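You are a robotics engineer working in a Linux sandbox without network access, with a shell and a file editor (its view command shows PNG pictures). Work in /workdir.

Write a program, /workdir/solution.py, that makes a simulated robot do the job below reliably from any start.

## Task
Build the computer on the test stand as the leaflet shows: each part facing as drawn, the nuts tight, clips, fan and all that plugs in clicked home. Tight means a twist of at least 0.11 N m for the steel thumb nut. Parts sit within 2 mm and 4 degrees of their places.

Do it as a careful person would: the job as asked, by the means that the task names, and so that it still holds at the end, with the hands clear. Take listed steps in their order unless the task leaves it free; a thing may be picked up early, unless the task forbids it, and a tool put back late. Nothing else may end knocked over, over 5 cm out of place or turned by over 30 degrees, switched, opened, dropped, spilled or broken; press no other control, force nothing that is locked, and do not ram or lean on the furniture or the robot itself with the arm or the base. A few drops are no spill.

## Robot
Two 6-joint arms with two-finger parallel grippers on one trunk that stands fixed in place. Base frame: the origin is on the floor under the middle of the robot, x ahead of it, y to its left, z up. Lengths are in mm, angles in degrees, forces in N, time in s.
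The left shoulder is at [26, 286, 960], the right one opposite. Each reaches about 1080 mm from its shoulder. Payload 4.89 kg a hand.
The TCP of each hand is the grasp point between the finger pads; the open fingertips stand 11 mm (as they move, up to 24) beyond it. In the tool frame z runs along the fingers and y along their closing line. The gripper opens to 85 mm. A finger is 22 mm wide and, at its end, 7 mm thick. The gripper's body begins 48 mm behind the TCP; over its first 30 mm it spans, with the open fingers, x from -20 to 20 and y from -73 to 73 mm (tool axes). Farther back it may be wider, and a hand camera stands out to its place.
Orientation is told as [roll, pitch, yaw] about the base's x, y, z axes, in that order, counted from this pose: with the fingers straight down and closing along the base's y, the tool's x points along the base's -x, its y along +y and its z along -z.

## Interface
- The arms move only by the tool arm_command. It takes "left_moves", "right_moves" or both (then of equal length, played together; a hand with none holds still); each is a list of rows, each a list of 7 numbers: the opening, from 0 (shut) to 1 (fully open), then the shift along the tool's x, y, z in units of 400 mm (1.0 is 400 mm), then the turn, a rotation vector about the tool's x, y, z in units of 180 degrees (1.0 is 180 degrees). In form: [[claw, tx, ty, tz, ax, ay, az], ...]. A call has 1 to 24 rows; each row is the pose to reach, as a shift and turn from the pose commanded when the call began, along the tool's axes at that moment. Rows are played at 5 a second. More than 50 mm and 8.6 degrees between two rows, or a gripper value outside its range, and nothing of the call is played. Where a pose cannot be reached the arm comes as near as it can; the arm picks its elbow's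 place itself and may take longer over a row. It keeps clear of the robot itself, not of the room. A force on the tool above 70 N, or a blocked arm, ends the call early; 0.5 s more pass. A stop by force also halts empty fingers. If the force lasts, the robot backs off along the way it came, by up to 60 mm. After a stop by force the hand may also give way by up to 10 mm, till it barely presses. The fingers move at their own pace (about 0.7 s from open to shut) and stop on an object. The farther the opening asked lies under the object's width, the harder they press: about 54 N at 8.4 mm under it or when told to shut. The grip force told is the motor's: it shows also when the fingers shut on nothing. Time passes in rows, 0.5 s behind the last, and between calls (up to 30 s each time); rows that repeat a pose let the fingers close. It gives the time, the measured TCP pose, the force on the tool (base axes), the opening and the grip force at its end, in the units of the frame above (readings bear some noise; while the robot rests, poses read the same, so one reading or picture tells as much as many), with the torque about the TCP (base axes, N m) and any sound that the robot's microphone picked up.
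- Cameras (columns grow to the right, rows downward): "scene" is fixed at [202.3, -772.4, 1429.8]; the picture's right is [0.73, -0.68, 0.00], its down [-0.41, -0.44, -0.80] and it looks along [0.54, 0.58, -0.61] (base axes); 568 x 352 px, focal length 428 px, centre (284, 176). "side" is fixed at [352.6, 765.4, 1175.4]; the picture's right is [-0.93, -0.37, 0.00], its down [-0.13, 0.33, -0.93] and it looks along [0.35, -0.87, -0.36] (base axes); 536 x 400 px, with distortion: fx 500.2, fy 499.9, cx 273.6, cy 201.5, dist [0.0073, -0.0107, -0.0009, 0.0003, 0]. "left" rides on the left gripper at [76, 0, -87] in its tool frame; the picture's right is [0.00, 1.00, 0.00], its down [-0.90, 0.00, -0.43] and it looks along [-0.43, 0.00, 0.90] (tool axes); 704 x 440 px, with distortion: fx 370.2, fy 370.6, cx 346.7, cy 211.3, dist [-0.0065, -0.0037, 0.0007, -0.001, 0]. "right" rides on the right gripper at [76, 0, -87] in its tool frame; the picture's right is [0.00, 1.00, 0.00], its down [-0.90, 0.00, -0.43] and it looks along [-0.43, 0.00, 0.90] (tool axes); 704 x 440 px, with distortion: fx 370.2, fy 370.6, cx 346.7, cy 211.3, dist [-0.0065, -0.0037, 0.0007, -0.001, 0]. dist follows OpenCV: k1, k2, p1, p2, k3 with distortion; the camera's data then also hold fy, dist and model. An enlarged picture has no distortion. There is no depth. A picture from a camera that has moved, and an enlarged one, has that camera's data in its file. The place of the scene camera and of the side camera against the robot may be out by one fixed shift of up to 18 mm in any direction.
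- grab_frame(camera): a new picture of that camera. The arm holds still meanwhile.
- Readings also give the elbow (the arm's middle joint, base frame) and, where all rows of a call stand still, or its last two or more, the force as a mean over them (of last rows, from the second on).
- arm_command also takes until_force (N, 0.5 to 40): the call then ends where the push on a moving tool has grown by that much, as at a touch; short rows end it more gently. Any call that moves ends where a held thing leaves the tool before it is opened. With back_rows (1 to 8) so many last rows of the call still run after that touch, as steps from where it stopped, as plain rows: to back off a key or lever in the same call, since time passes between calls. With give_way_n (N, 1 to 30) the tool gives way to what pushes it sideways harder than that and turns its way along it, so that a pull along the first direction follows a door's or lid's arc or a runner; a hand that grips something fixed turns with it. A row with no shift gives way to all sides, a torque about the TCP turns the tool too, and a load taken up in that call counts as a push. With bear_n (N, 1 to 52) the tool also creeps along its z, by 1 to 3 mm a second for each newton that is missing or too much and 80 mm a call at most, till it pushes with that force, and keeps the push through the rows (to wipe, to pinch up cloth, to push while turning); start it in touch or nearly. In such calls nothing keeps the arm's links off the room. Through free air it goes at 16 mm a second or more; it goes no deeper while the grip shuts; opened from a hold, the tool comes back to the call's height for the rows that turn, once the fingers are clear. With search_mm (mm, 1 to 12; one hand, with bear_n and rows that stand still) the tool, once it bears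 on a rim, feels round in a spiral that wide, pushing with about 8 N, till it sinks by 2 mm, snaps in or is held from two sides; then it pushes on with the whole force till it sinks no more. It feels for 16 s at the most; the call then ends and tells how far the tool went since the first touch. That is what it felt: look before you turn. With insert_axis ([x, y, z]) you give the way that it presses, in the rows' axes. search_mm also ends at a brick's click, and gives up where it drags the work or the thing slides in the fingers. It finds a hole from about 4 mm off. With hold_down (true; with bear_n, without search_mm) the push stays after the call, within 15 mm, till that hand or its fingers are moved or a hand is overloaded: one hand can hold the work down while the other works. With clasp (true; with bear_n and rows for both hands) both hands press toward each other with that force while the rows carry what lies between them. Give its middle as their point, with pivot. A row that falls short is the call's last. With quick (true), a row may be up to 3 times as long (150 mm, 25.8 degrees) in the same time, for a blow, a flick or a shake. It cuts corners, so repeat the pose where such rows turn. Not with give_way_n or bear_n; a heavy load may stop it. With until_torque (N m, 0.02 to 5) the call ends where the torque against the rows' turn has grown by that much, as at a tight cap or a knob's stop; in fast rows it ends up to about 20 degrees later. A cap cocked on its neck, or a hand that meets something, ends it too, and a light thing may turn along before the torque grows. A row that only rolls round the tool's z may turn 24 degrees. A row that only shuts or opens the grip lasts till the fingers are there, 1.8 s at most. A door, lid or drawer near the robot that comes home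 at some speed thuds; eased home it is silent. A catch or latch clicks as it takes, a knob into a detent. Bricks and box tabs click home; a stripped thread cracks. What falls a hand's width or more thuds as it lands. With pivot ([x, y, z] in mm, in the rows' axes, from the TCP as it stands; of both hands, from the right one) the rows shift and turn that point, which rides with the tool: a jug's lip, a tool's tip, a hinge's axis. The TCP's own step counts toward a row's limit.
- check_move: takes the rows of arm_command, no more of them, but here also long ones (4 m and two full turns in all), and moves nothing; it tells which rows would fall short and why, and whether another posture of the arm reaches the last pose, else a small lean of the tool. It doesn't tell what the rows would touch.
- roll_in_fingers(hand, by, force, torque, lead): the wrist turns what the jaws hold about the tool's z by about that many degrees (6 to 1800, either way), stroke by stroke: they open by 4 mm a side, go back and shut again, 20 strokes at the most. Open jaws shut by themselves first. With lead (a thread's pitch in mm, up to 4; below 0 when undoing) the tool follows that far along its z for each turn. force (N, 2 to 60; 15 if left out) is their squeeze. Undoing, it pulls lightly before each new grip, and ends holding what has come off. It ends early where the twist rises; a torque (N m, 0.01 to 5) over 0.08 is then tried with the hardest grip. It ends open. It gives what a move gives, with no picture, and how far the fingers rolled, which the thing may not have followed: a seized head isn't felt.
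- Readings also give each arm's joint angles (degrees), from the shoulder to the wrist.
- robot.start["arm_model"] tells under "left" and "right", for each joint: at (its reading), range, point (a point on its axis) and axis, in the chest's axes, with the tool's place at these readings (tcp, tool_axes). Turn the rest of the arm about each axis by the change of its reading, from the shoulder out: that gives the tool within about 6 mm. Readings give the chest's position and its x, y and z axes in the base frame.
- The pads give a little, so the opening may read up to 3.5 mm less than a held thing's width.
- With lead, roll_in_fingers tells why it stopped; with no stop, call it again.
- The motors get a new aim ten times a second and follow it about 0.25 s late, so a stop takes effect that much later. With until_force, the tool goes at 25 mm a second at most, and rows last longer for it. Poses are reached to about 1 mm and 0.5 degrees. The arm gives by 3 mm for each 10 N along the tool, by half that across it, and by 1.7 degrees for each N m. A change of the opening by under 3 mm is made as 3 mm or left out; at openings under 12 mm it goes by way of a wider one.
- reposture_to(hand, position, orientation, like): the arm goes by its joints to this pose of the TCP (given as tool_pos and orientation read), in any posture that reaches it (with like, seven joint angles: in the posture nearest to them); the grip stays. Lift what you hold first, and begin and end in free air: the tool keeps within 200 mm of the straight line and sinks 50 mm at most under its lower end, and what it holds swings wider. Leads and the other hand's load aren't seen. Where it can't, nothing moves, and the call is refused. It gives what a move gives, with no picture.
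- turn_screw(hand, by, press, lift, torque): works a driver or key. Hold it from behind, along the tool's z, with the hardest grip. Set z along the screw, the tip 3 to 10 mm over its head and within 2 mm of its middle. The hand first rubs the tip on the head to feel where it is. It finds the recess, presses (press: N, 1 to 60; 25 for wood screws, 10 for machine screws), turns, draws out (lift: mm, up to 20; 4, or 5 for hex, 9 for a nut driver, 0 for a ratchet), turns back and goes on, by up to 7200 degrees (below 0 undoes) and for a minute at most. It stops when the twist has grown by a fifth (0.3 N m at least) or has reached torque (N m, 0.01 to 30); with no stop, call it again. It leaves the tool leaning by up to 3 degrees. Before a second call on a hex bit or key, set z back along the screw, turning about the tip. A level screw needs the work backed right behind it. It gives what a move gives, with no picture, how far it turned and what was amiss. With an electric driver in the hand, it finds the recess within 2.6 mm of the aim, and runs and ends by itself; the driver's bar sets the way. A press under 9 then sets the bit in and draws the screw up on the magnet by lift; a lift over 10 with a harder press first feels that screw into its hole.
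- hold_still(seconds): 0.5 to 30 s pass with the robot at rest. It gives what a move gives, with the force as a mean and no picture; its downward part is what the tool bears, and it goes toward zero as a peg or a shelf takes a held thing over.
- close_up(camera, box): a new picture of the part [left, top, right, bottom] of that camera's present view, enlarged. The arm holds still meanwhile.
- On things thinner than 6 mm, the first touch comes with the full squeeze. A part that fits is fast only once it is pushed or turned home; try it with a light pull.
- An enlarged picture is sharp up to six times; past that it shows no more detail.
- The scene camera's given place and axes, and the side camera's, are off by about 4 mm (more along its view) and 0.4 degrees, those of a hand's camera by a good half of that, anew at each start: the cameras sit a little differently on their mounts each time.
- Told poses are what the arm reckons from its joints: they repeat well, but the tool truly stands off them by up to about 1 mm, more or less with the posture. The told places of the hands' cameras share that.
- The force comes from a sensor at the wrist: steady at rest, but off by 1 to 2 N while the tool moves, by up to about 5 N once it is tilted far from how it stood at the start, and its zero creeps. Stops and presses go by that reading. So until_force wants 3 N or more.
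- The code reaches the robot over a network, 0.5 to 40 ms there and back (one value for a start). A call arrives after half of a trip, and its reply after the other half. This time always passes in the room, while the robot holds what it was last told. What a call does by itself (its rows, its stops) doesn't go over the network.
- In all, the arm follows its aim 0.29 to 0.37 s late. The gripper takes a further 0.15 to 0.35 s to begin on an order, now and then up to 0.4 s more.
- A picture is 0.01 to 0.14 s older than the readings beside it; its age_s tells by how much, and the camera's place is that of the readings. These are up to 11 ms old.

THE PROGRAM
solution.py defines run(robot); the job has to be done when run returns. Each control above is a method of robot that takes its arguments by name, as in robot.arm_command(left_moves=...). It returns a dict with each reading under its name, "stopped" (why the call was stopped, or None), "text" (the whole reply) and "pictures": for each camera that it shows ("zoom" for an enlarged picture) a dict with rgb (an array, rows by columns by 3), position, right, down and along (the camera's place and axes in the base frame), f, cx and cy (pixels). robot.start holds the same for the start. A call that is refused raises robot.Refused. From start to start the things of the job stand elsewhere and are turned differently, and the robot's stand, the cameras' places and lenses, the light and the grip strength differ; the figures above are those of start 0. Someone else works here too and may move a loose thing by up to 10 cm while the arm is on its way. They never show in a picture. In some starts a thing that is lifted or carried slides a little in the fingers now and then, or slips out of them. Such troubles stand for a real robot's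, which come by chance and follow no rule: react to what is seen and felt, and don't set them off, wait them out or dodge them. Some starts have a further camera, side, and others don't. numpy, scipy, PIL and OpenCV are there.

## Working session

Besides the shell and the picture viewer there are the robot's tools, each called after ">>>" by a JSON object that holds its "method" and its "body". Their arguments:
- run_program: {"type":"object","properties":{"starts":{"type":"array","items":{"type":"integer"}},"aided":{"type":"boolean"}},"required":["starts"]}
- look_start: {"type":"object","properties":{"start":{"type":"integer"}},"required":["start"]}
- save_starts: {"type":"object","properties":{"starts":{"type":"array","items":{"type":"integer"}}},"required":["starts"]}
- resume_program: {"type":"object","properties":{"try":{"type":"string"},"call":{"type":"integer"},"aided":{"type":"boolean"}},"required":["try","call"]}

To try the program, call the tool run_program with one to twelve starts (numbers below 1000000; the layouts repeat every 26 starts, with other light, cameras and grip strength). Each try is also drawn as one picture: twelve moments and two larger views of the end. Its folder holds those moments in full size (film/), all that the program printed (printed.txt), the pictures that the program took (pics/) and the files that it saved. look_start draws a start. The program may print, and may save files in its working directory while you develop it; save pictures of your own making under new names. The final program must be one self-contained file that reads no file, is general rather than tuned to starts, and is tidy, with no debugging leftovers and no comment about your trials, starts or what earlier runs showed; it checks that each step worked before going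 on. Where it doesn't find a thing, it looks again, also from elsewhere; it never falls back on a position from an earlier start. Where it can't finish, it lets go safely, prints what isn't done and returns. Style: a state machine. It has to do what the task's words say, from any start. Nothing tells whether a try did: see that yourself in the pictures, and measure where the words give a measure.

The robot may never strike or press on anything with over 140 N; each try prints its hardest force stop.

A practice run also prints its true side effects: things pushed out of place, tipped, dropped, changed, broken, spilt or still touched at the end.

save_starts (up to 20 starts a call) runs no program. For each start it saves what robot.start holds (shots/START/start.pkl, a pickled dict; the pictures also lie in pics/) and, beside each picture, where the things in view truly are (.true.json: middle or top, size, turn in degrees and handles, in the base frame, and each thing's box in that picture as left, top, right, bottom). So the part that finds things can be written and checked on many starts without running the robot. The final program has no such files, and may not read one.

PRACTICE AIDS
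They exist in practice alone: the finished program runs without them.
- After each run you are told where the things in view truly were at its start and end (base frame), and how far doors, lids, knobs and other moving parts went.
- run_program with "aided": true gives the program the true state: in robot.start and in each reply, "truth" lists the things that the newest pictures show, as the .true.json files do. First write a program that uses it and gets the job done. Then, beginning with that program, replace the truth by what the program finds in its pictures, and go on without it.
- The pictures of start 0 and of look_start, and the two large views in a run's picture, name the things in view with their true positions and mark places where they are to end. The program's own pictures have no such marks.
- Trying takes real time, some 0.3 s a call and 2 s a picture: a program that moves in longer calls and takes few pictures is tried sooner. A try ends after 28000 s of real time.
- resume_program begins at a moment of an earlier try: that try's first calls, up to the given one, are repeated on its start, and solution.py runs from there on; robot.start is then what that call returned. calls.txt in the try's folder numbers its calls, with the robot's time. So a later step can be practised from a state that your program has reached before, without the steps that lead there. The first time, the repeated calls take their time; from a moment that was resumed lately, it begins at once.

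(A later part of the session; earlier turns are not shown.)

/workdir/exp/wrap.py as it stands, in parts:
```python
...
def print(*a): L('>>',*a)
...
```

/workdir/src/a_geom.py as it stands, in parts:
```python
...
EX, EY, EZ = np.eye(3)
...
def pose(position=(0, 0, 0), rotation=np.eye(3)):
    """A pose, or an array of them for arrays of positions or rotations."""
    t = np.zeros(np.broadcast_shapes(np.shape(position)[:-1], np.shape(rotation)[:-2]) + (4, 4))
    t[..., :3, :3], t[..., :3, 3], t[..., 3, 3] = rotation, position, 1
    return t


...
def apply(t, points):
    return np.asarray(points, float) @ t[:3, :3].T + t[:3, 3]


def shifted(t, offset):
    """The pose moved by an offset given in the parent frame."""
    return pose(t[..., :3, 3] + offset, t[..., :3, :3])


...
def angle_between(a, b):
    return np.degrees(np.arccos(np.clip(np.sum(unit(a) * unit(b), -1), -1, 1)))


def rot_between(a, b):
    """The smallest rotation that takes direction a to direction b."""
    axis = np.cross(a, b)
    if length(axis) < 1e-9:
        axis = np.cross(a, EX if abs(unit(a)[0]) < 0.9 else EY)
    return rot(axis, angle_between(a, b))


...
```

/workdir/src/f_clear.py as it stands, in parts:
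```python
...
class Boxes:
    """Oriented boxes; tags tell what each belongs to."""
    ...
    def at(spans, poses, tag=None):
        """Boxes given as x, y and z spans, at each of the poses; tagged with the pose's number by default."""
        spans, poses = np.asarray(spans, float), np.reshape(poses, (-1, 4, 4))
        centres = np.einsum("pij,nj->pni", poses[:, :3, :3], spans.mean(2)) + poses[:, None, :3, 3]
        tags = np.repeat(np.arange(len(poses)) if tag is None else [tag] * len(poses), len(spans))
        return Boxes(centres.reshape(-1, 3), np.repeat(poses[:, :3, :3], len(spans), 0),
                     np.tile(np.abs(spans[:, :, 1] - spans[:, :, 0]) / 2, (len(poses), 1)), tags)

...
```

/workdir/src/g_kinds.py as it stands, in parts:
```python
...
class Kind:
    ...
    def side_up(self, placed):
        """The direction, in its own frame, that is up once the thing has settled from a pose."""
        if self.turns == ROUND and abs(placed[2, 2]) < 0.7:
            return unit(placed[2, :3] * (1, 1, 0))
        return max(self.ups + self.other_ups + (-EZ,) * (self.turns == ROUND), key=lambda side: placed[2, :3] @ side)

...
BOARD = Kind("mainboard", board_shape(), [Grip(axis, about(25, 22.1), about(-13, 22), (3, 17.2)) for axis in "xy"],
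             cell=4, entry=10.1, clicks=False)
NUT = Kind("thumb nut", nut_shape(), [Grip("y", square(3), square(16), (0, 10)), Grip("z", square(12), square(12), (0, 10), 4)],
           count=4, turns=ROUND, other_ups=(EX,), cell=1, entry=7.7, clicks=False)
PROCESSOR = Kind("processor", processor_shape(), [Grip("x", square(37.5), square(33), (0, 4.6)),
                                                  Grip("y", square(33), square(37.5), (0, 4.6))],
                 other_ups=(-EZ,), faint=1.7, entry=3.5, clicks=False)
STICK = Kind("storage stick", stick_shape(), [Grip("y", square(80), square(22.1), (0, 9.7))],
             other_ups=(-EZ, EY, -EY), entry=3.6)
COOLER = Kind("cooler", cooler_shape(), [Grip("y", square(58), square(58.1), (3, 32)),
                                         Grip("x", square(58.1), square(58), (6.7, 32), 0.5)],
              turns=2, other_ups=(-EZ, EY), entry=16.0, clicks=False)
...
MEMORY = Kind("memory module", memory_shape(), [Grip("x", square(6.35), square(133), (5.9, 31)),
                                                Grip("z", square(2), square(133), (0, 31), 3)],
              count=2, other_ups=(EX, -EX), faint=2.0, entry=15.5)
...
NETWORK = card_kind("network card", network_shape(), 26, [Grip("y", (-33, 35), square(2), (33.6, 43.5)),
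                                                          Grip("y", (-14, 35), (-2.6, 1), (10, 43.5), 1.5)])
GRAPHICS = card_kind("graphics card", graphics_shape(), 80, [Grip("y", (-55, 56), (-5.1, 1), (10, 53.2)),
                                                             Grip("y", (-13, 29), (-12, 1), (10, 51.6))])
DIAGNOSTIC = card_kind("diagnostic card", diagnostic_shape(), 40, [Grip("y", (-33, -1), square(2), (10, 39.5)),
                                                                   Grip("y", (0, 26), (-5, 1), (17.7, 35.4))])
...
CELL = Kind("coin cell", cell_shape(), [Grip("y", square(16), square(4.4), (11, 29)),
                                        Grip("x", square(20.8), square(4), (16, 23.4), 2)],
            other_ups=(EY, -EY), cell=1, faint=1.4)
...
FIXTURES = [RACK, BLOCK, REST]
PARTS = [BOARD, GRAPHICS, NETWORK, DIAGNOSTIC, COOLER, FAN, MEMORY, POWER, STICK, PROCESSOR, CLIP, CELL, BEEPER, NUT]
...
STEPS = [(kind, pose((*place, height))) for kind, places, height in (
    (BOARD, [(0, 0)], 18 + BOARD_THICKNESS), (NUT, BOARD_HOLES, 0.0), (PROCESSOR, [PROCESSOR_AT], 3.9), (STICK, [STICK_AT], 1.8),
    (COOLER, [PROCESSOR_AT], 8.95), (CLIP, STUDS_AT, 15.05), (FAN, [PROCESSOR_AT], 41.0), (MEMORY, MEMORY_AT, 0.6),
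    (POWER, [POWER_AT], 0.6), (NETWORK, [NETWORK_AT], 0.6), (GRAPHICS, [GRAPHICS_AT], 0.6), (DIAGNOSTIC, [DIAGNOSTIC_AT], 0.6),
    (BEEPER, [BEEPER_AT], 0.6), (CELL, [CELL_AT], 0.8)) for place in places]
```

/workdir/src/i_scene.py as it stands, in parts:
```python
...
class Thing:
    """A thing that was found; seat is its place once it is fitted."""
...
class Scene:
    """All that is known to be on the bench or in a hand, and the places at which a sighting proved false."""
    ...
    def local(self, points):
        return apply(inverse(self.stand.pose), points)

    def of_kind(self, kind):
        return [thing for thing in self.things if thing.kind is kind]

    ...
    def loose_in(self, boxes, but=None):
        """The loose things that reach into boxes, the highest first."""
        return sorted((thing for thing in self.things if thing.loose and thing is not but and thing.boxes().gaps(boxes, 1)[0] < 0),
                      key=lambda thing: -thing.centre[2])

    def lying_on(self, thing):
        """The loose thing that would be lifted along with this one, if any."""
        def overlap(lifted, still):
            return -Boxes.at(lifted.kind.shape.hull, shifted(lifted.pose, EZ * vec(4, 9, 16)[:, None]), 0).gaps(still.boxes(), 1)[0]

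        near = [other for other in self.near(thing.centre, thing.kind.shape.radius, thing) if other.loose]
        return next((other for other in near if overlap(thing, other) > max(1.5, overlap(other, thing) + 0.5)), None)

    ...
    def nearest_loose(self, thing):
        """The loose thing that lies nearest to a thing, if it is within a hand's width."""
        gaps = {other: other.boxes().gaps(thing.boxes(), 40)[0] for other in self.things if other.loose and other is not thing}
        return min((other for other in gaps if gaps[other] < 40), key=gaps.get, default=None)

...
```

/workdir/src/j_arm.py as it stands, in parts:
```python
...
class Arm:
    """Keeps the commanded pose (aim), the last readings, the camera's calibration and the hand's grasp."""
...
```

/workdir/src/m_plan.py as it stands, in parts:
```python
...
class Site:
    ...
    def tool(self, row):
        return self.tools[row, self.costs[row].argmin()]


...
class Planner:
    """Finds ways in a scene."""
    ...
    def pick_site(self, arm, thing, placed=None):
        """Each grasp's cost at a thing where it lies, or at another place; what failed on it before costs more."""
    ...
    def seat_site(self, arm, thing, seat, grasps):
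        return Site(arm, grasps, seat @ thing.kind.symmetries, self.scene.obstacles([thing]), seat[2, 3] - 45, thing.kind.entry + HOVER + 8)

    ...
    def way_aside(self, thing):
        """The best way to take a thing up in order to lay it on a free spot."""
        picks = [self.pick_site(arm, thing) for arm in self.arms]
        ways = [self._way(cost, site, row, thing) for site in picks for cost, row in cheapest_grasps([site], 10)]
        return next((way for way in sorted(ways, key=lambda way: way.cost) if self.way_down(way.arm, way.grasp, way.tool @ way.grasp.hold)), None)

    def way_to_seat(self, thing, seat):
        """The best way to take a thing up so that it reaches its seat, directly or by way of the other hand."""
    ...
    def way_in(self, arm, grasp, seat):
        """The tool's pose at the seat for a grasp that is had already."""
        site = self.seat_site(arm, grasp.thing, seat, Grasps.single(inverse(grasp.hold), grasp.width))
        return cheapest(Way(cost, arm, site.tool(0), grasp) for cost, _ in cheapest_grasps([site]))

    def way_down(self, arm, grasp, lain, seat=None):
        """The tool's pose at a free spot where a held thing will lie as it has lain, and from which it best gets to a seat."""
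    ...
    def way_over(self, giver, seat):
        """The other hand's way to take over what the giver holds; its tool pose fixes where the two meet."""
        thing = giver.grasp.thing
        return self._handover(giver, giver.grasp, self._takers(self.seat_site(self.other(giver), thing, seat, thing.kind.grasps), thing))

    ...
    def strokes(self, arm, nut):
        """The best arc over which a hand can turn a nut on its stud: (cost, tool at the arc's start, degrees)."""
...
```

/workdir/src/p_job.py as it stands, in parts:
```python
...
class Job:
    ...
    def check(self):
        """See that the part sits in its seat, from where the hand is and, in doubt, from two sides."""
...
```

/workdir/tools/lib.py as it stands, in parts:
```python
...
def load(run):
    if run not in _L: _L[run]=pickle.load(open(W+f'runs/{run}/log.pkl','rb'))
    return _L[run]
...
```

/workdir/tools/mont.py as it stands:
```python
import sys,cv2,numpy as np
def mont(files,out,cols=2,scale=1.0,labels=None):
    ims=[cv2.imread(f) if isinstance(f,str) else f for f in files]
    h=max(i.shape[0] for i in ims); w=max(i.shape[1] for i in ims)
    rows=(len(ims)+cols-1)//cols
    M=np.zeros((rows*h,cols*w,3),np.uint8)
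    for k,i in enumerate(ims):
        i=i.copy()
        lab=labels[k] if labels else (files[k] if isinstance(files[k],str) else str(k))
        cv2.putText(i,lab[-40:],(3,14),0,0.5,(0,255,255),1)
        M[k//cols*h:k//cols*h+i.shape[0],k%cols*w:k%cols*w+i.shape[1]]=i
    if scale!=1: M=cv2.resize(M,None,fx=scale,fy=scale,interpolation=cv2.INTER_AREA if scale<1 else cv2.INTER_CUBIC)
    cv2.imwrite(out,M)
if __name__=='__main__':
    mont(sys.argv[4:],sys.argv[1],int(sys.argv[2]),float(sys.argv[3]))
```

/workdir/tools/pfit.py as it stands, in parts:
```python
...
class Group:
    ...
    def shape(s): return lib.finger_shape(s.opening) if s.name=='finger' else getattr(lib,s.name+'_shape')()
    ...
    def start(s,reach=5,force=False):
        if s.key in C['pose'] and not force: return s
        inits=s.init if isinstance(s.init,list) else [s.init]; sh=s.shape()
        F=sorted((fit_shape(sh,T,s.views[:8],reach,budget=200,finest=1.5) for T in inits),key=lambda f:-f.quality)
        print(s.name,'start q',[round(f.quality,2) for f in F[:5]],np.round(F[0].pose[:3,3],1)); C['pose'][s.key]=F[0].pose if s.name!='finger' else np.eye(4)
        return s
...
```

```bash
cd /workdir; sed -n 1,234p src/d_models.py | cut -c1-170
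```

```text
# ----------------------------------------------------------------------------
# The parts.  Each part's axes are the board's once it is fitted; its origin is the middle of what plugs in.
# Colours are given for a picture that is balanced so that the bench top is mid grey.
# ----------------------------------------------------------------------------

BENCH = (128, 128, 128)
BLACK = (58, 58, 58)
HOLE = (35, 35, 35)
WHITE = (205, 203, 200)
PLATE = (180, 181, 178)
STEEL = (155, 155, 155)
ALUMINIUM = (175, 180, 184)
BRASS = (155, 130, 75)
GOLD = (175, 142, 60)
YELLOW = (210, 180, 56)
ORANGE = (205, 118, 56)
COPPER = (160, 100, 68)
WOOD = (175, 140, 95)
WOOD_SHADE = (95, 68, 45)
BOARD_BLUE = (68, 88, 114)
CLIP_BLUE = (61, 105, 175)
SLOT_RED = (185, 68, 63)
SLOT_GREEN = (72, 144, 86)
SLOT_PURPLE = (117, 80, 160)
CARD_RED = (135, 65, 62)
CARD_GREEN = (55, 100, 65)
CARD_PURPLE = (95, 68, 128)
CARD_GOLD = (140, 115, 48)
MEMORY_GREEN = (48, 122, 78)
CHIP_GREEN = (52, 80, 64)
PAD_GREY = (110, 110, 112)
FINGER_GREY = (55, 55, 57)

BOARD_THICKNESS = 2.4
BOARD_HOLES = list(itertools.product((-103.0, 103.0), (-83.0, 83.0)))
PROCESSOR_AT = (-22, 48)
STUDS_AT = [(-68, 48), (24, 48)]
STICK_AT = (-40, -2)
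MEMORY_AT = [(52, 12), (73, 12)]
POWER_AT = (100, 5)
NETWORK_AT = (-50, -31)
GRAPHICS_AT = (-25, -56)
DIAGNOSTIC_AT = (-40, -84)
CELL_AT = (28, -83)
BEEPER_AT = (70, -78)


def square(size):
    return about(0, size)


def slab(centre, size, zs, colour):
    return box(about(centre[0], size[0]), about(centre[1], size[1]), zs, colour)


def decal(level):
    return level - 0.03, level + 0.03


def board_shape():
    solids = [box(square(226), square(186), (-BOARD_THICKNESS, 0), BOARD_BLUE),
              box((-113, -89), (-5, 60.1), (0, 27.2), ALUMINIUM),
              slab(PROCESSOR_AT, (45, 45), (0, 3), BLACK),
              extrude("z", decal(0), [(-58, 14), (-44.6, 14), (-58, 27.4)], YELLOW),
              slab(STICK_AT, (76, 18), (0, 1), BLACK),
              box((-86, -82.8), about(STICK_AT[1], 22.2), (0, 6.3), ORANGE),
              slab((25, -13), (22, 22), (0, 3), BLACK),
              cylinder("z", (0, 6.6), BEEPER_AT, 13.2, WHITE),
              cylinder("z", decal(6.6), BEEPER_AT, 5.6, (90, 90, 90))]
    for hole in BOARD_HOLES:
        solids += [cylinder("z", decal(0), hole, 12.1, WHITE), cylinder("z", decal(0.03), hole, 5.1, HOLE)]
    for centre in STUDS_AT:
        solids += [cylinder("z", (0, 12.1), centre, 10.1, BRASS, sides=6),
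                   cylinder("z", (12.1, 26.4), centre, 5.1, STEEL),
                   cylinder("z", (26.4, 27.9), centre, 5.1, STEEL, 2.5)]
    solids += socket(PROCESSOR_AT, (38.3, 38.3), (45.2, 45.2), (3, 6.5), (1.2, 1.4), WHITE, (10.4, 10.4))
    solids += socket(STICK_AT, (81, 23), (86, 28), (0, 5.4), (1, 1.1), BLACK, (7.4, 7.4))
    solids += socket(POWER_AT, (7.8, 50.8), (13.7, 56.7), (0, 6.5), (1.0, 1.0), WHITE)
    solids.append(slab(POWER_AT, (7.8, 50.8), (0, 0.6), BLACK))
    for centre in MEMORY_AT:
        solids += socket(centre, (2.6, 134), (8.5, 142), (0, 6.4), (1, 1), BLACK)
        solids += [wall("x", about(centre[0], 8.5), centre[1] + sign * 67.0, centre[1] + sign * 71, (6.4, 16.1),
                        (2.0, 2.0), colour) for sign, colour in ((-1, WHITE), (1, BLACK))]
    for centre, length, colour in ((NETWORK_AT, 26.7, SLOT_GREEN), (GRAPHICS_AT, 80.7, SLOT_RED),
                                   (DIAGNOSTIC_AT, 40.7, SLOT_PURPLE), (CELL_AT, 10.7, YELLOW)):
        solids += socket(centre, (length, 2.6), (length + 5.8, 8.6), (0, 6.45), (1, 1), colour)
    solids += [slab((25 + k * 3.4, -13), (1.7, 22), (3, 17.2), BLACK) for k in range(-3, 4)]
    solids += [cylinder("z", (0, 8.5), (12 * k - 66, 86), 6.5, STEEL, sides=16) for k in range(8)]
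    solids += [slab((-80, y), (8, 8), (0, 5.1), BLACK) for y in (18, 30, 66)]
    return Shape(solids)


def stand_shape():
    """The test stand; its origin lies on the bench under the middle of the four studs."""
    solids = [box(square(249.6), (-104.7, 104.2), (4.8, 6), PLATE), box((-122, -118), (-14, 69), (6, 52), ORANGE)]
    for hole in BOARD_HOLES:
        solids += [cylinder("z", (6, 18), hole, 10, BRASS, sides=6), cylinder("z", (18, 26.6), hole, 4.05, STEEL),
                   cylinder("z", (26.6, 28.1), hole, 4.05, STEEL, 2)]
    return Shape(solids)


def nut_shape():
    return Shape([cylinder("z", (0, 10), (0, 0), 16.1, STEEL), cylinder("z", (-0.03, 10.03), (0, 0), 4.4, HOLE, sides=16)])


def processor_shape():
    return Shape([box(square(37.5), square(37.5), (0, 1.3), CHIP_GREEN),
                  box(square(33.1), square(33.1), (1.3, 4.6), WHITE),
                  extrude("z", decal(4.6), [(-15.9, -15.9), (-3, -15.9), (-15.9, -3)], YELLOW)])


def stick_shape():
    return Shape([box((-40, -32), square(22.1), (0, 9.7), ORANGE), box((-32, 40), square(22.1), (0, 6.9), BLACK)]
                 + [box((-32, 40), about(4 * k - 10, 2.15), (6.9, 9.7), BLACK) for k in range(6)])


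def cooler_shape():
    solids = [box(square(29.8), square(29.8), (0, 3), COPPER), box(square(58.1), square(58.1), (3, 6.7), ALUMINIUM)]
    solids += [box(about(3.55 * k, 1.3), square(58.1), (6.7, 32.1), ALUMINIUM) for k in range(-8, 9)]
    for sign in (-1, 1):
        solids += [box((sign * 29, sign * 54.1), square(16.15), (3, 6.1), ALUMINIUM),
                   slab((sign * 46, 0), (5.95, 5.95), (2.97, 6.13), (90, 90, 90))]
    return Shape(solids + socket((0, 0), (50.9, 50.9), (58, 58), (32.1, 36.1), (1.5, 1.5), BLACK, (10.5, 10.5)))


def clip_shape():
    return Shape([cylinder("z", (0, 33), (0, 0), 13, CLIP_BLUE), cylinder("z", (33, 34), (0, 0), 13, CLIP_BLUE, 11),
                  cylinder("z", decal(0), (0, 0), 5.8, (14, 38, 76), sides=16)])


def fan_shape():
    return Shape([box(square(50.1), square(50.1), (0, 15), BLACK),
                  cylinder("z", (-0.03, 15.03), (0, 0), 46, (85, 85, 82)),
                  cylinder("z", decal(15.03), (0, 0), 19, WHITE)])


def memory_shape():
    return Shape([box(square(1.9), square(133.4), (0, 5.9), GOLD),
                  box(square(6.35), (-54, 66.7), (5.9, 31), MEMORY_GREEN),
                  box(square(6.35), (-66.7, -54), (5.9, 31), WHITE)])


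def power_shape():
    return Shape([box(square(6.7), square(50.1), (0, 6.1), WHITE), box(square(10.6), square(52.2), (6.1, 14.1), WHITE),
                  box((-3.1, -1.1), square(52.1), (14.1, 38), CARD_GOLD),
                  box(decal(-3.1), square(44.4), (17.7, 34.1), WHITE)]
                 + [cylinder("z", (14.1, 35), (2, y), 5.9, COPPER if y < 0 else BLACK, sides=16)
                    for y in (-20, -12, 4, 12, 20)])


def card_solids(plug, length, height, colour):
    """What the cards share: plug, board, the black strip over the plug and the bracket."""
    return [box(square(plug), square(2), (0, 5.7), GOLD),
            box(square(length), square(2), (5.7, height - 0.2), colour),
            box(square(length - 8), square(6.3), (5.7, 9.3), BLACK),
            box((-length / 2 - 1.6, -length / 2), (-9.1, 3.1), (6.1, height), ALUMINIUM)]


def network_shape():
    return Shape(card_solids(26, 70.3, 43.7, CARD_GREEN) + [box((-35.1, -15), (-8.1, -1), (17.5, 33.4), STEEL),
                                                            box((0, 14), (-2.6, -1), (19.8, 33.2), BLACK)])


def graphics_shape():
    return Shape(card_solids(80.3, 120.3, 57.6, CARD_RED) + [box((-55.2, 56), (-5.1, -1), (8, 53.2), SLOT_RED),
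                                                             box((-13, 29), (-12, -5.1), (9.6, 51.6), BLACK)])


def diagnostic_shape():
    return Shape(card_solids(40.2, 70.3, 39.7, CARD_PURPLE) + [box((0, 26.1), (-5, -1), (17.7, 35.4), BLACK)])


def cell_shape():
    return Shape([box(square(10), square(2), (0, 5.7), GOLD), box(square(14.1), square(6.1), (5.7, 10.3), WHITE),
                  cylinder("y", square(4.4), (0, 19.7), 20.8, YELLOW, sides=32)])


def beeper_shape():
    return Shape([cylinder("z", (0, 1), (0, 0), 2.7, GOLD, 5, sides=16), cylinder("z", (1, 6.1), (0, 0), 5, GOLD, sides=16),
                  cylinder("z", (6.1, 17.4), (0, 0), 12.5, BLACK)])


def rack_shape():
    slots = (((-43, 89), (81, 3)), ((-43, 39), (27, 3)), ((-43, -9), (41, 3)), ((76, -84), (8, 51)))
    return Shape([box(square(230), square(240), (0, 13.5), WOOD)]
                 + [slab(centre, size, decal(13.5), WOOD_SHADE) for centre, size in slots])


def block_shape():
    return Shape([box(square(185), square(92), (0, 12), WOOD)]
                 + [slab((x, 23), (size, size), decal(12), WOOD_SHADE) for x, size in ((-70, 14), (-25, 14), (20, 6))])


def rest_shape():
    return Shape([slab((x, 0), (18, 160), (0, 14), WOOD) for x in (-73, 73)] + [slab((0, 0), (128, 20), (0, 14), WOOD)])


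def pedestal_shape():
    return Shape([box(square(46), square(46), (0, 4), WOOD), box(square(28), square(28), (4, 12.5), BLACK)])


def leaflet_shape():
    """The leaflet on its backing; its origin is the middle of its lower edge."""
    return Shape([box(square(420), (0, 300), (-4, 0), WHITE)])


def fingertip_reach(opening):
    """How far the fingertips stand beyond the TCP."""
    return np.sqrt(57.5 ** 2 - (opening / 2 - 5.7) ** 2) - 33.2


def pad_shape(opening):
    """The two finger pads, in the tool's frame."""
    tip, half, radius, length = fingertip_reach(opening), 10.95, 4.75, 37.35
    arc = [(half - radius + radius * math.cos(a), tip - radius + radius * math.sin(a))
           for a in np.radians(np.linspace(0, 90, 7))]
    outline = [(half, tip - length)] + arc + [(-x, z) for x, z in arc[::-1]] + [(-half, tip - length)]
    face, rubber = opening / 2, 1.53
    solids = []
    for sign in (-1, 1):
        solids += [extrude("y", (sign * face, sign * (face + rubber)), outline, FINGER_GREY, True),
                   extrude("y", (sign * (face + rubber), sign * (face + 6.6)), outline, PAD_GREY, True)]
    return Shape(solids)


def finger_shape(opening):
    """The fingers behind the pads, as far as they stand in the own camera's way."""
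    tip, face = fingertip_reach(opening), opening / 2
    profile = [(6.6, -38), (6.6, -6.2), (11.6, -6.2), (13.9, -11.2), (13.9, -38)]
    knuckle = [(2, -56), (1.2, -37.5), (15, -37.5), (47 - 0.14 * opening, -48), (47 - 0.14 * opening, -56)]
    return Shape([extrude("x", square(width), [(sign * (face + y), tip + z) for y, z in outline], FINGER_GREY)
                  for sign in (-1, 1) for width, outline in ((14.4, profile), (27, knuckle))])
```

```bash
cd /workdir; sed -n 95,211p src/h_detect.py; cat tools/lib.py | head -30; cat tools/ck.py
```

```text
        eye, angles = self.view.position, template.yaws[::every]
        points = template.probes[probes]
        grow = ((eye[2] - self.level) / (eye[2] - self.level - points[:, 2]))[:, None, None]
        starts = np.rint((eye[:2] + (seeds - eye[:2]) * grow - self.corner) / self.cell)
        offsets = points[:, None, :1] * direction(angles) + points[:, None, 1:2] * direction(angles + 90)
        patch_layers = np.repeat(EDGE_BINS + np.arange(len(template.patches)), template.sizes[:-1])
        bins = np.rint((template.edge_headings[:, None] + angles) * EDGE_BINS / 180) % EDGE_BINS
        layers = np.vstack([np.tile(patch_layers[:, None], len(angles)), bins])[probes]
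        steps = np.rint(offsets * grow / self.cell) @ (1, self.size, 0) + layers * self.size ** 2
        maps = np.array(self.edges + [self.colour(colour) for colour, _, _ in template.patches])
        return maps.take(steps.astype(np.intp)[:, :, None] + (starts @ (1, self.size)).astype(np.intp)[:, None], mode="clip")

    def matches(self, template, count):
        """The best places of a template, as (score, pose)."""
        seeds, probes = self._seeds(template), np.arange(len(template.probes))
        most = max(80, 6000 // len(template.yaws))
        if len(seeds) > most:
            pieces = np.array_split(seeds, math.ceil(len(seeds) / (4 * most)))
            rough = np.concatenate([self._values(template, piece, probes[::3], 2).sum(0).max(0) for piece in pieces])
            seeds = seeds[np.argsort(-rough)[:most]]
        if not len(seeds):
            return []
        means = np.array([part.mean(0) for part in np.split(self._values(template, seeds, probes), np.cumsum(template.sizes)[:-1])])
        scores = (means[-1] * np.exp(np.average(np.log(0.05 + 0.95 * means[:-1]), 0, template.sizes[:-1]))).T
        best, found = scores.max(1), []
        while len(found) < count and best.max() > 0.15:
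            k = best.argmax()
            found.append((best[k], pose((*seeds[k], self.level), rot(EZ, template.yaws[scores[k].argmax()])) @ template.rest))
            best[length(seeds - seeds[k]) < max(0.35 * template.radius, 10)] = 0
        return found


def candidates(kinds, sights, all_ups=False):
    """Template matches for each kind, the best first, as (score, pose, view).  Sights are (view, middle, radius)."""
    found = {kind: [] for kind in kinds}
    for view, middle, radius in sights:
        for cell in {kind.cell for kind in kinds}:
            alike = [kind for kind in kinds if kind.cell == cell]
            top = TopView(view, middle, radius, max(kind.shape.radius for kind in alike), cell)
            for kind in alike:
                for up in kind.ups + kind.other_ups * all_ups:
                    found[kind] += [(*match, view) for match in top.matches(template_of(kind, tuple(up)), 3 * kind.count)]
    return {kind: sorted(matches, key=lambda match: -match[0]) for kind, matches in found.items()}


def best_views(views, point, count=3):
    """The views that show a point largest, and well inside the picture."""
    rated = []
    for view in views:
        pixel, depth = view.project(point)
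        if depth > 20 and view.holds(pixel, 12) and not view.behind_fingers(pixel):
            rated.append((view.scale_at(point) * unit(view.position - point)[2] ** 2, view))
    return [view for _, view in sorted(rated, key=lambda item: -item[0])[:count]]


def judge(kind, placed, views, others):
    """How well a placed thing explains the views, from 0 to about 1."""
    edges = edge_quality(kind.shape, placed, views, others, budget=200, tolerance=0.5)[0]
    return kind.faint * edges * colour_quality(kind.shape, placed, views, others)


def spun(kind, placed, spin):
    """A pose turned about the thing's middle by a rotation given in its own frame."""
    return placed @ pose(kind.shape.centre - spin @ kind.shape.centre, spin)


def look_alikes(kind, placed):
    """The other ways round that have nearly the outline of a pose."""
    spins = [rot(axis, 180) for axis in (EX, EY, EZ)[:0 if kind is NUT else 1 if kind.turns > 1 else 3]]
    return [spun(kind, placed, spin) for spin in spins + [rot(EZ, 90), rot(EZ, -90)] * (kind is PROCESSOR)]


def near_misses(kind, placed):
    """The poses that a fit may have just missed: levelled, and shifted by one fin."""
    level = spun(kind, placed, rot_between(kind.side_up(placed), placed[2, :3]))
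    pitch = EX * 3.55 if kind is COOLER else EY * 4 if kind is STICK else None
    return [level] + ([] if pitch is None else [level @ pose(pitch), level @ pose(-pitch)])


def refine(kind, start, views, others, reach, thorough=False):
    """Fit a kind to views from a rough pose, trying the other ways round, too.  Gives (score, pose)."""
    lean, budget, finest = 12 if kind.grips else 0.3, 250 if thorough else 120, 0.6 if thorough else 1.0

    def rated(placed):
        usual = min(angle_between(placed[:3, :3] @ up, EZ) for up in kind.ups) < 50 or kind.turns == ROUND
        return judge(kind, placed, views, others) * (1.0 if usual else 0.8), placed

    def fitted(placed, within):
        prior = placed, stiffness((3 * within, 3 * within, 12 if kind.grips else 1), (lean, lean, 10))
        return rated(fit_shape(kind.shape, placed, views, within, prior, others, budget=budget, finest=finest).pose)

    def best_of(results):
        return max(results, key=lambda result: result[0])

    best = fitted(start, reach)
    if best[0] > 0.08:
        rivals = sorted(map(rated, look_alikes(kind, best[1])), key=lambda result: -result[0])[:1 + thorough]
        best = best_of([best] + [fitted(placed, 2) for score, placed in rivals if score > 0.6 * best[0]])
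        best = best_of([best] + [fitted(placed, 2.5) for placed in near_misses(kind, best[1]) * thorough])
    return best


def hole_contrasts(placed, views):
    """For a clip's two ends, how much darker the middle is than the rim; not a number for an end that does not show."""
    ring, contrasts = direction(np.arange(0, 360, 30)), []
    for height, outward in ((0, -EZ), (34, EZ)):
        view = min(views, key=lambda v: angle_between(placed[:3, :3] @ outward, v.position - placed[:3, 3]))
        middle, rim = (np.median(view.sample(view.project(apply(placed, ring * radius + EZ * height))[0])[:, 0]) for radius in (1.3, 4.3))
        shows = angle_between(placed[:3, :3] @ outward, view.position - placed[:3, 3]) < 72
        contrasts.append(rim - middle if shows else np.nan)
    return vec(*contrasts)


def clip_way_round(placed, views):
    """A clip's pose with its hole at the end that shows one."""
    lower, upper = np.nan_to_num(hole_contrasts(placed, views), nan=0.15)
    return placed if lower >= upper else spun(CLIP, placed, rot(EX, 180))
"""loads the sources with fit parameters P(..) live"""
import re,pickle,sys,time
W='/workdir/'
class PVs(list):
    used=set()
    def __getitem__(s,i): s.used.add(i); return list.__getitem__(s,i)
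MSRC=open(W+'src/d_models.py').read()
_m=list(re.finditer(r'\bP\((-?[\d.]+)\)',MSRC))
PV=PVs(float(m.group(1)) for m in _m)
_c=iter(range(9999))
MCODE=compile(re.sub(r'\bP\((-?[\d.]+)\)',lambda m:f'PV[{next(_c)}]',MSRC),'models','exec')
for f in('a_geom','b_kin','c_solid'): exec(compile(open(W+f'src/{f}.py').read(),f,'exec'))
exec(MCODE)
import glob
for f in sorted(glob.glob(W+'src/[e-z]_*.py')): exec(compile(open(f).read(),f,'exec'))
def remodel(): exec(MCODE,globals())
def write_params():
    it=iter(list(PV)); open(W+'src/d_models.py','w').write(re.sub(r'\bP\((-?[\d.]+)\)',lambda m:'P(%.1f)'%next(it),MSRC))
def pline(i): return MSRC.count('\n',0,_m[i].start())+1
_L={}
def load(run):
    if run not in _L: _L[run]=pickle.load(open(W+f'runs/{run}/log.pkl','rb'))
    return _L[run]
def campose(p): return pose(p['position'],Rotation.from_matrix(np.column_stack([p['right'],p['down'],p['along']])).as_matrix())
def mkview(l,gain=(1,1,1)):
    p=l['pic']; v=View(p['rgb'],p['f'],(p['cx'],p['cy']),campose(p),np.float32(gain)*np.ones(3,np.float32)); return v
def overlay(view,bodies,scale=1.0,gamma=0.75):
    im=(255*np.clip((view.rgb*view.gain)[:,:,::-1]/255.,0,1)**gamma).astype(np.uint8)
    im=cv2.resize(im,None,fx=scale,fy=scale,interpolation=cv2.INTER_AREA if scale<1 else cv2.INTER_CUBIC)
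    for k,(sh,T) in enumerate(bodies):
"""loads the current sources + wrap; ck(run,call) gives the job at the last checkpoint <= call with a replaying robot"""
import glob,re,sys,os,pickle
W='/workdir/'
for f in sorted(glob.glob(W+'src/*.py'))+[W+'exp/wrap.py']: exec(compile(open(f).read(),f,'exec'))
sys.path.insert(0,W+'tools')
from mont import mont
print=builtins.print
def rundir(run): return W+'runs/'+run if '_' in str(run) else sorted(glob.glob(W+f'runs/*_start{run}'))[-1]
class Replay:
    class Refused(Exception): pass
    def __init__(s,d,n):
        s.R=[]; f=open(d+'/replies.pkl','rb')
        try:
            while 1:
                r=pickle.load(f)
                if r[0]>n or (r[0]<0 and s.R): s.R.append(r)
        except (EOFError,pickle.UnpicklingError): pass
        if os.path.exists(d+'/start.pkl'): s.start=pickle.load(open(d+'/start.pkl','rb'))
    def __getattr__(s,name):
        def call(**k):
            if not s.R or s.R[0][1]!=name: L('replay ends at',name); raise Halt()
            n,_,r=s.R.pop(0)
            if n<0: raise s.Refused(r)
            D.n=n; D.truth=r.get('truth',D.truth); D.t=r.get('t',D.t)
            return dict(r,pictures={c:dict(p,rgb=cv2.imdecode(p['rgb'],1)) for c,p in r['pictures'].items()})
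        return call
def ck(run,call=10**6,name=''):
    d=rundir(run); D.out='/tmp'; F=[f for f in sorted(glob.glob(d+f'/ck/*{name}.pkl')) if int(os.path.basename(f)[:4])<=call]
    if not F:
        D.job=Job(Replay(d,0)); D.n=0; return D.job,State.CALIBRATE
    F=sorted(F,key=os.path.getmtime); n=int(os.path.basename(F[-1])[:4]); job,name,D.n=loader(F[-1],Replay(d,n)); D.job=job
    return job,State[name.upper()]
def replay(run,call,until,name=''):
    job,st=ck(run,call,name); D.stop_call=until
    try: job.run(st)
    except Halt: pass
    return job
if sys.argv[0].endswith('ck.py'): replay(sys.argv[1],int(sys.argv[2]),int(sys.argv[3]))
```

```bash
cd /workdir; export OMP_NUM_THREADS=1; cat > tools/t_plan.py <<'E'
from lib import *
import os
class R: pass
K={k.name:k for k in PARTS+FIXTURES}
def arms_of(s):
    r=R(); r.start=pickle.load(open(f'/workdir/shots/{s}/start.pkl','rb')); return [Arm(r,n) for n in('left','right')]
def txt(w): return 'NONE' if w is None else f"{w.arm.name[0]}{w.cost:.0f}/t{angle_between(w.tool[:3,2],-EZ):.0f}/w{w.grasp.width:.0f}"
def scene_of(s):
    B,T=pickle.load(open(f'/workdir/v/scene{s}.pkl','rb')); sc=Scene(B); sc.things+=[Thing(K[n],p,q) for n,p,q in T if n in K]
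    for t in sc.things:
        if t.loose and t.kind is not BOARD:
            up=t.kind.side_up(t.pose); R_=rot_between(t.pose[:3,:3]@up,EZ); c=t.centre
            if angle_between(t.pose[:3,:3]@up,EZ)<(28 if t.kind in(STICK,NUT,COOLER) else 8) and (up[2]<.9 or t.kind not in(MEMORY,CELL,GRAPHICS,NETWORK,DIAGNOSTIC,PROCESSOR)):
                p=pose(c-R_@t.pose[:3,:3]@t.kind.shape.centre,R_@t.pose[:3,:3]); low=apply(p,t.kind.shape.vertices)[:,2].min()-sc.level
                g=min((0,6,12,13.5),key=lambda g:abs(g-low)); t.pose=shifted(p,EZ*(g-low))
    return sc
if __name__=='__main__':
  for s in map(int,sys.argv[1:]):
    sc=scene_of(s); B=sc.stand.pose
    arms=arms_of(s); pl=Planner(sc,arms); out=[]; t0=time.process_time()
    def aside(t):
        w=pl.way_aside(t); out.append(f'[aside {t.kind.name[:4]} {txt(w)}'+('' if w else f' {np.round(sc.local(t.centre))}')+']')
        if w: t.pose=pl.way_down(w.arm,w.grasp,t.pose).tool@w.grasp.hold
        return w
    for t in sc.loose_in(Boxes.at([((-128,128),(-108,108),(0,100))],B),sc.of_kind(BOARD)[0]): aside(t)
    board=B@STEPS[0][1]
    for kind,seat in [(BOARD,np.eye(4))]+STEPS[1:]:
        C=[t for t in sc.of_kind(kind) if t.loose]
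        if not C: out.append(kind.name+' missing'); continue
        t=C[0]; o=sc.lying_on(t)
        if o: aside(o)
        t1=time.process_time(); w=pl.way_to_seat(t,board@seat); x=kind.name[:4]+':'+txt(w)
        if w:
            d=pl.way_in(w.arm,w.grasp,board@seat)
            if d is None or d.cost>26:
                w.arm.grasp=w.grasp; h=pl.way_over(w.arm,board@seat); w.arm.grasp=None; x+='>'+txt(h)
                d=h and pl.way_in(h.arm,h.grasp,board@seat)
            x+='>t%.0f'%angle_between(d.tool[:3,2],-EZ) if d else '>NONE'
        else:
            x+=' aside '+txt(pl.way_aside(t))
            for a in arms:
                r=[]
                for site in (pl.pick_site(a,t),pl.seat_site(a,t,board@seat,kind.grasps)):
                    n=np.isfinite(site.costs.min(1)).sum()
                    for c in np.array_split(np.arange(len(site.checked)),200): site.check(c)
                    r.append(f'{n}>{np.isfinite(site.costs.min(1)).sum()}')
                x+=f' {a.name[0]}'+','.join(r)
            o=sc.nearest_loose(t)
            x+=f' at{np.round(sc.local(t.centre))}up{np.round(t.pose[2,:3],1)} near {o and o.kind.name[:4]}'
        t.pose=board@seat; t.seat=seat
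        if kind is NUT: x+=' s'+str(min(((round(c),a.name[0],st,round(float(angle_between(T[:3,2],-EZ)))) for a in arms for c,T,st in [pl.strokes(a,t)] if c<999),default=None))
        dt=time.process_time()-t1; out.append(x+(f' ({dt:.0f}s)' if dt>9 else ''))
    print(s,f'{time.process_time()-t0:.0f}s',' | '.join(o for o in out if 'NONE' in o or 'None' in o or 's)' in o),flush=True)
E
cd tools; (python t_plan.py $(seq 0 2 25) > /tmp/p0.txt 2>&1 & python t_plan.py $(seq 1 2 25) > /tmp/p1.txt 2>&1; wait); cat /tmp/p0.txt /tmp/p1.txt | sort -n | cut -c1-700
```

```text
                                                                                              ~~~~~^^^
                                                                                              ~~~~~^^^
                 ^^^^^^^^^^^^^^^^^^^^^^^^^^^^^^^^^^^^^^
                 ^^^^^^^^^^^^^^^^^^^^^^^^^^^^^^^^^^^^^^
    for t in sc.loose_in(Boxes.at([((-128,128),(-108,108),(0,100))],B),sc.of_kind(BOARD)[0]): aside(t)
    for t in sc.loose_in(Boxes.at([((-128,128),(-108,108),(0,100))],B),sc.of_kind(BOARD)[0]): aside(t)
    if w: t.pose=pl.way_down(w.arm,w.grasp,t.pose).tool@w.grasp.hold
    if w: t.pose=pl.way_down(w.arm,w.grasp,t.pose).tool@w.grasp.hold
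  File "/workdir/tools/t_plan.py", line 23, in aside
  File "/workdir/tools/t_plan.py", line 23, in aside
  File "/workdir/tools/t_plan.py", line 25, in <module>
  File "/workdir/tools/t_plan.py", line 25, in <module>
AttributeError: 'NoneType' object has no attribute 'tool'
AttributeError: 'NoneType' object has no attribute 'tool'
Traceback (most recent call last):
Traceback (most recent call last):
```

```bash
cd /workdir; export OMP_NUM_THREADS=1; sed -i 's/pl.way_down(w.arm,w.grasp,t.pose)/pl.way_down(w.arm,w.grasp,w.tool@w.grasp.hold)/' tools/t_plan.py
cd tools; (python t_plan.py $(seq 0 2 25) > /tmp/p0.txt 2>&1 & python t_plan.py $(seq 1 2 25) > /tmp/p1.txt 2>&1; wait); cat /tmp/p0.txt /tmp/p1.txt | sort -n | cut -c1-700
```

```text
0 10s beep:NONE aside NONE l472>0,1388>354 r328>0,1500>484 at[-143.  105.    5.]up[1. 0. 0.] near None
1 10s [aside grap NONE [ 152. -139.   14.]] | grap:NONE aside NONE l0>0,1964>1958 r0>0,3612>3543 at[ 152. -139.   14.]up[0.  0.9 0.4] near None
2 7s thum:NONE aside NONE l0>0,0>0 r476>0,1634>356 at[165. 116.   7.]up[ 1.  0. -0.] near grap s(9, 'r', 90, 0) | cool:NONE aside l9/t0/w13 l3844>232,1418>198 r364>44,2122>1554 at[-353.  -96.    6.]up[ 1.  -0.1 -0. ] near None | beep:NONE aside l12/t0/w17 l1964>856,1388>354 r1820>840,1500>484 at[-206.  -98.    7.]up[ 1.  -0.1  0. ] near None
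3 7s cool:NONE aside l6/t0/w13 l3988>3584,1748>1012 r508>414,1996>886 at[-414. -181.    8.]up[1.  0.2 0. ] near None | beep:NONE aside l12/t0/w17 l1952>1280,1388>354 r1750>1218,1500>488 at[-170. -122.    8.]up[ 1.  -0.1  0. ] near None
4 9s [aside powe NONE [140.  85.   9.]] | thum:NONE aside NONE l922>0,0>0 r922>0,1634>360 at[ -43. -174.   13.]up[ 0. -0.  1.] near cool s(9, 'r', 90, 0) | powe:NONE aside NONE l0>0,446>404 r478>0,3046>2273 at[140.  85.   9.]up[ 1.   0.  -0.2] near None | grap:NONE aside NONE l0>0,1966>1960 r0>0,3620>3552 at[301. 174.   7.]up[-0.  1. -0.] near None | beep:NONE aside l9/t0/w12 l5906>1850,1388>354 r5664>1782,1500>484 at[-208. -127.   19.]up[-1.  0.  0.] near None
5 8s main:NONE aside NONE l1907>1314,1104>747 r0>0,2434>2244 at[-366.   68.   29.]up[-0.  0.  1.] near netw | cool:NONE aside l10/t0/w34 l2536>664,1748>1008 r1704>540,1996>886 at[-365. -102.    7.]up[1.  0.2 0. ] near diag
6 4s powe:NONE aside NONE l0>0,444>402 r120>0,3047>2273 at[278. 208.   5.]up[ 1. -0. -0.] near None
7 10s [aside beep NONE [-11.  88.   5.]] | main:NONE aside NONE l1494>985,142>45 r0>0,1734>1569 at[-372.   59.   24.]up[-0. -0.  1.] near None | thum:NONE aside NONE l1386>1248,714>0 r1264>1140,1180>0 at[-444. -237.   15.]up[0. 0. 1.] near None sNone | cool:NONE aside l11/t0/w34 l3820>1480,1146>424 r808>212,1924>650 at[-445. -144.    3.]up[ 1.  0. -0.] near None | cool:NONE aside l10/t0/w34 l3924>2144,46>0 r3592>2128,1996>1358 at[-267. -221.    6.]up[ 1.  -0.1  0. ] near netw | beep:NONE aside NONE l0>0,940>74 r536>0,1500>484 at[-11.  88.   5.]up[1. 0. 0.] near None
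8 5s [aside beep NONE [-83.  16.   6.]] | [aside netw NONE [22. 40.  6.]] | [aside thum NONE [-69.  70.   4.]] | thum:NONE aside NONE l170>0,0>0 r288>0,1634>332 at[-69.  70.   4.]up[-0.  0.  1.] near beep s(9, 'r', 90, 0) | netw:NONE aside NONE l131>0,3198>2850 r1250>0,5314>4164 at[22. 40.  6.]up[-0.  1. -0.] near None | beep:NONE aside NONE l636>0,1388>354 r1524>0,1500>484 at[-83.  16.   6.]up[ 1.  -0.1 -0. ] near None
9 10s stor:NONE aside NONE l0>0,3582>1344 r0>0,0>0 at[463.  93.   3.]up[-0. -0.  1.] near powe | cool:NONE aside l11/t10/w34 l3396>1568,2122>1562 r0>0,0>0 at[-142.   43.    6.]up[ 1.  0. -0.] near None | powe:NONE aside NONE l0>0,4670>3559 r0>0,0>0 at[410. 172.   3.]up[ 1. -0. -0.] near None | grap:NONE aside l7/t0/w57 l2620>1409,4078>4010 r0>0,0>0 at[215.   4.  22.]up[-0.  1.  0.] near None | beep:NONE aside l9/t0/w12 l1020>1010,1500>488 r900>900,688>94 at[ 207. -225.    6.]up[1. 0. 0.] near None
10 6s main:NONE aside NONE l1893>1191,1108>785 r0>0,2444>2283 at[-364.   67.   25.]up[-0.1  0.   1. ] near diag | beep:NONE aside r8/t10/w12 l1532>1404,1388>354 r1778>1740,1500>484 at[  60. -135.    8.]up[ 1.  -0.1 -0. ] near None
11 5s beep:NONE aside l10/t0/w12 l1892>1104,1388>354 r0>0,1500>484 at[-424.   36.    5.]up[ 1.  -0.2  0. ] near None
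12 6s [aside thum NONE [-100.   34.    5.]] | [aside cool NONE [-70.  91.   3.]] | thum:NONE aside NONE l288>0,0>0 r288>0,1634>358 at[-100.   34.    5.]up[ 0. -0.  1.] near None s(9, 'r', 90, 0) | cool:NONE aside NONE l0>0,1412>188 r108>0,2122>1562 at[-70.  91.   3.]up[ 1.  -0.1 -0.2] near None | powe:NONE aside NONE l0>0,430>388 r0>0,3046>2273 at[293. 175.   4.]up[ 1. -0.  0.] near None
13 6s beep:NONE aside l8/t0/w12 l1212>1126,1388>354 r960>932,1500>484 at[-410. -193.    7.]up[1.  0.1 0. ] near None
14 7s cool:NONE aside l13/t0/w34 l3880>344,1412>192 r1772>80,2122>1562 at[-344. -100.    6.]up[ 1.  -0.2  0. ] near None
15 6s [aside thum NONE [-82.  55.   4.]] | thum:NONE aside NONE l188>0,1330>204 r288>0,1634>408 at[-82.  55.   4.]up[0. 0. 1.] near None s(6, 'r', 270, 0) | powe:NONE aside NONE l0>0,452>406 r2>0,3046>2235 at[350. 203.   4.]up[ 1.  0. -0.] near None | beep:NONE aside r12/t0/w17 l1252>1072,1388>354 r1360>1124,1500>484 at[ -18. -151.    6.]up[-1. -0.  0.] near None
16 8s thum:NONE aside NONE l7560>3300,0>0 r7676>2920,1634>360 at[-230.  -77.   15.]up[1. 0. 0.] near diag s(9, 'r', 270, 0) | cool:NONE aside l11/t10/w34 l2988>2056,1748>1020 r420>0,1996>886 at[-179.   27.    6.]up[ 1. -0.  0.] near diag
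17 7s [aside netw NONE [-35.  30.   6.]] | main:NONE aside NONE l2805>2063,1108>768 r0>0,2448>2264 at[-404.   20.   26.]up[-0.   0.1  1. ] near None | powe:NONE aside NONE l0>0,450>408 r526>0,3046>2209 at[422.  31.   6.]up[ 1.  -0.  -0.1] near None | netw:NONE aside NONE l112>0,3190>2828 r182>0,5296>4111 at[-35.  30.   6.]up[-0.1  1.  -0.2] near None | beep:NONE aside r9/t0/w12 l1228>574,1388>354 r1236>574,1500>488 at[ -62. -166.    6.]up[-1.  0.  0.] near None
18 3s [aside netw NONE [134.  28.   6.]] | netw:NONE aside NONE l0>0,3200>2846 r450>0,5282>4137 at[134.  28.   6.]up[-0.1  1.   0.1] near None
19 5s [aside diag NONE [-10.  14.   6.]] | diag:NONE aside NONE l520>0,3162>1153 r1456>0,4592>1294 at[-10.  14.   6.]up[-0.  1. -0.] near None
20 7s [aside cool NONE [-134.  -27.   11.]] | [aside netw NONE [48. 29.  6.]] | thum:NONE aside NONE l0>0,0>0 r828>0,1634>360 at[180. 136.  10.]up[-0.  0.  1.] near None s(9, 'r', 270, 0) | netw:NONE aside NONE l326>0,3188>2834 r1396>0,5288>4142 at[48. 29.  6.]up[-0.  1.  0.] near None | beep:NONE aside r10/t20/w12 l2004>1708,1388>354 r1932>1700,1500>484 at[-121. -148.    7.]up[ 1.  -0.1 -0. ] near None
21 4s [aside netw NONE [93. 29.  6.]] | netw:NONE aside NONE l158>0,3204>2846 r1506>0,5302>4154 at[93. 29.  6.]up[0. 1. 0.] near None
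22 6s [aside thum NONE [-43.  15.   5.]] | thum:NONE aside NONE l236>0,1264>32 r354>0,1264>16 at[-43.  15.   5.]up[0. 0. 1.] near None s(20, 'l', 30, 20) | cool:NONE aside l7/t0/w13 l3632>2038,1410>186 r3528>1986,2122>1588 at[-166.  -90.    7.]up[ 1.  -0.1  0. ] near None | powe:NONE aside NONE l0>0,434>392 r149>0,3045>2235 at[259. 124.   5.]up[ 1. -0. -0.] near None
23 10s [aside thum NONE [-77.   7.   5.]] | thum:NONE aside NONE l288>0,1264>32 r354>0,1264>16 at[-77.   7.   5.]up[-0. -0.  1.] near None s(20, 'l', 30, 20) | cool:NONE aside l7/t0/w13 l3948>3476,1748>1012 r792>680,1996>886 at[-416. -201.    8.]up[ 1.  0. -0.] near beep | beep:NONE aside l8/t10/w12 l1204>1148,1388>354 r1516>1496,1500>484 at[-408. -244.    8.]up[ 1.  -0.1 -0. ] near None
24 5s 
25 4s [aside stor NONE [-90. 114.   4.]] | thum:NONE aside NONE l404>0,0>0 r4>0,1634>332 at[-185.  168.   10.]up[-0.  0.  1.] near None s(9, 'r', 90, 0) | stor:NONE aside NONE l0>0,1454>448 r0>0,2426>1038 at[-90. 114.   4.]up[-0.  0. -1.] near None
```

```bash
cd /workdir; ls shots/8/pics; python - <<'E'
import json,glob
for s in (8,):
  for f in glob.glob(f'shots/{s}/pics/*.true.json'):
    d=json.load(open(f)); d=d if isinstance(d,list) else d.get('things',d)
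    print(f,len(d)); print(d[0])
E
```

```text
000_left.json
000_left.png
000_left.true.json
000_right.json
000_right.png
000_right.true.json
000_scene.json
000_scene.png
000_scene.true.json
000_side.json
000_side.png
000_side.true.json
shots/8/pics/000_side.true.json 16
{'name': 'mainboard', 'centre': [873.0, 128.0, 769.0], 'size': [226.0, 186.0, 30.0], 'yaw': -94.0, 'tilt': 0, 'foot_top_z': [754.0, 784.0], 'box': [68, 223, 233, 297]}
shots/8/pics/000_scene.true.json 16
{'name': 'mainboard', 'centre': [873.0, 128.0, 769.0], 'size': [226.0, 186.0, 30.0], 'yaw': -94.0, 'tilt': 0, 'foot_top_z': [754.0, 784.0], 'box': [228, 93, 313, 145]}
shots/8/pics/000_right.true.json 16
{'name': 'mainboard', 'centre': [873.0, 128.0, 769.0], 'size': [226.0, 186.0, 30.0], 'yaw': -94.0, 'tilt': 0, 'foot_top_z': [754.0, 784.0], 'box': [577, 239, 712, 351]}
shots/8/pics/000_left.true.json 16
{'name': 'mainboard', 'centre': [873.0, 128.0, 769.0], 'size': [226.0, 186.0, 30.0], 'yaw': -94.0, 'tilt': 0, 'foot_top_z': [754.0, 784.0], 'box': [198, 216, 384, 343]}
```

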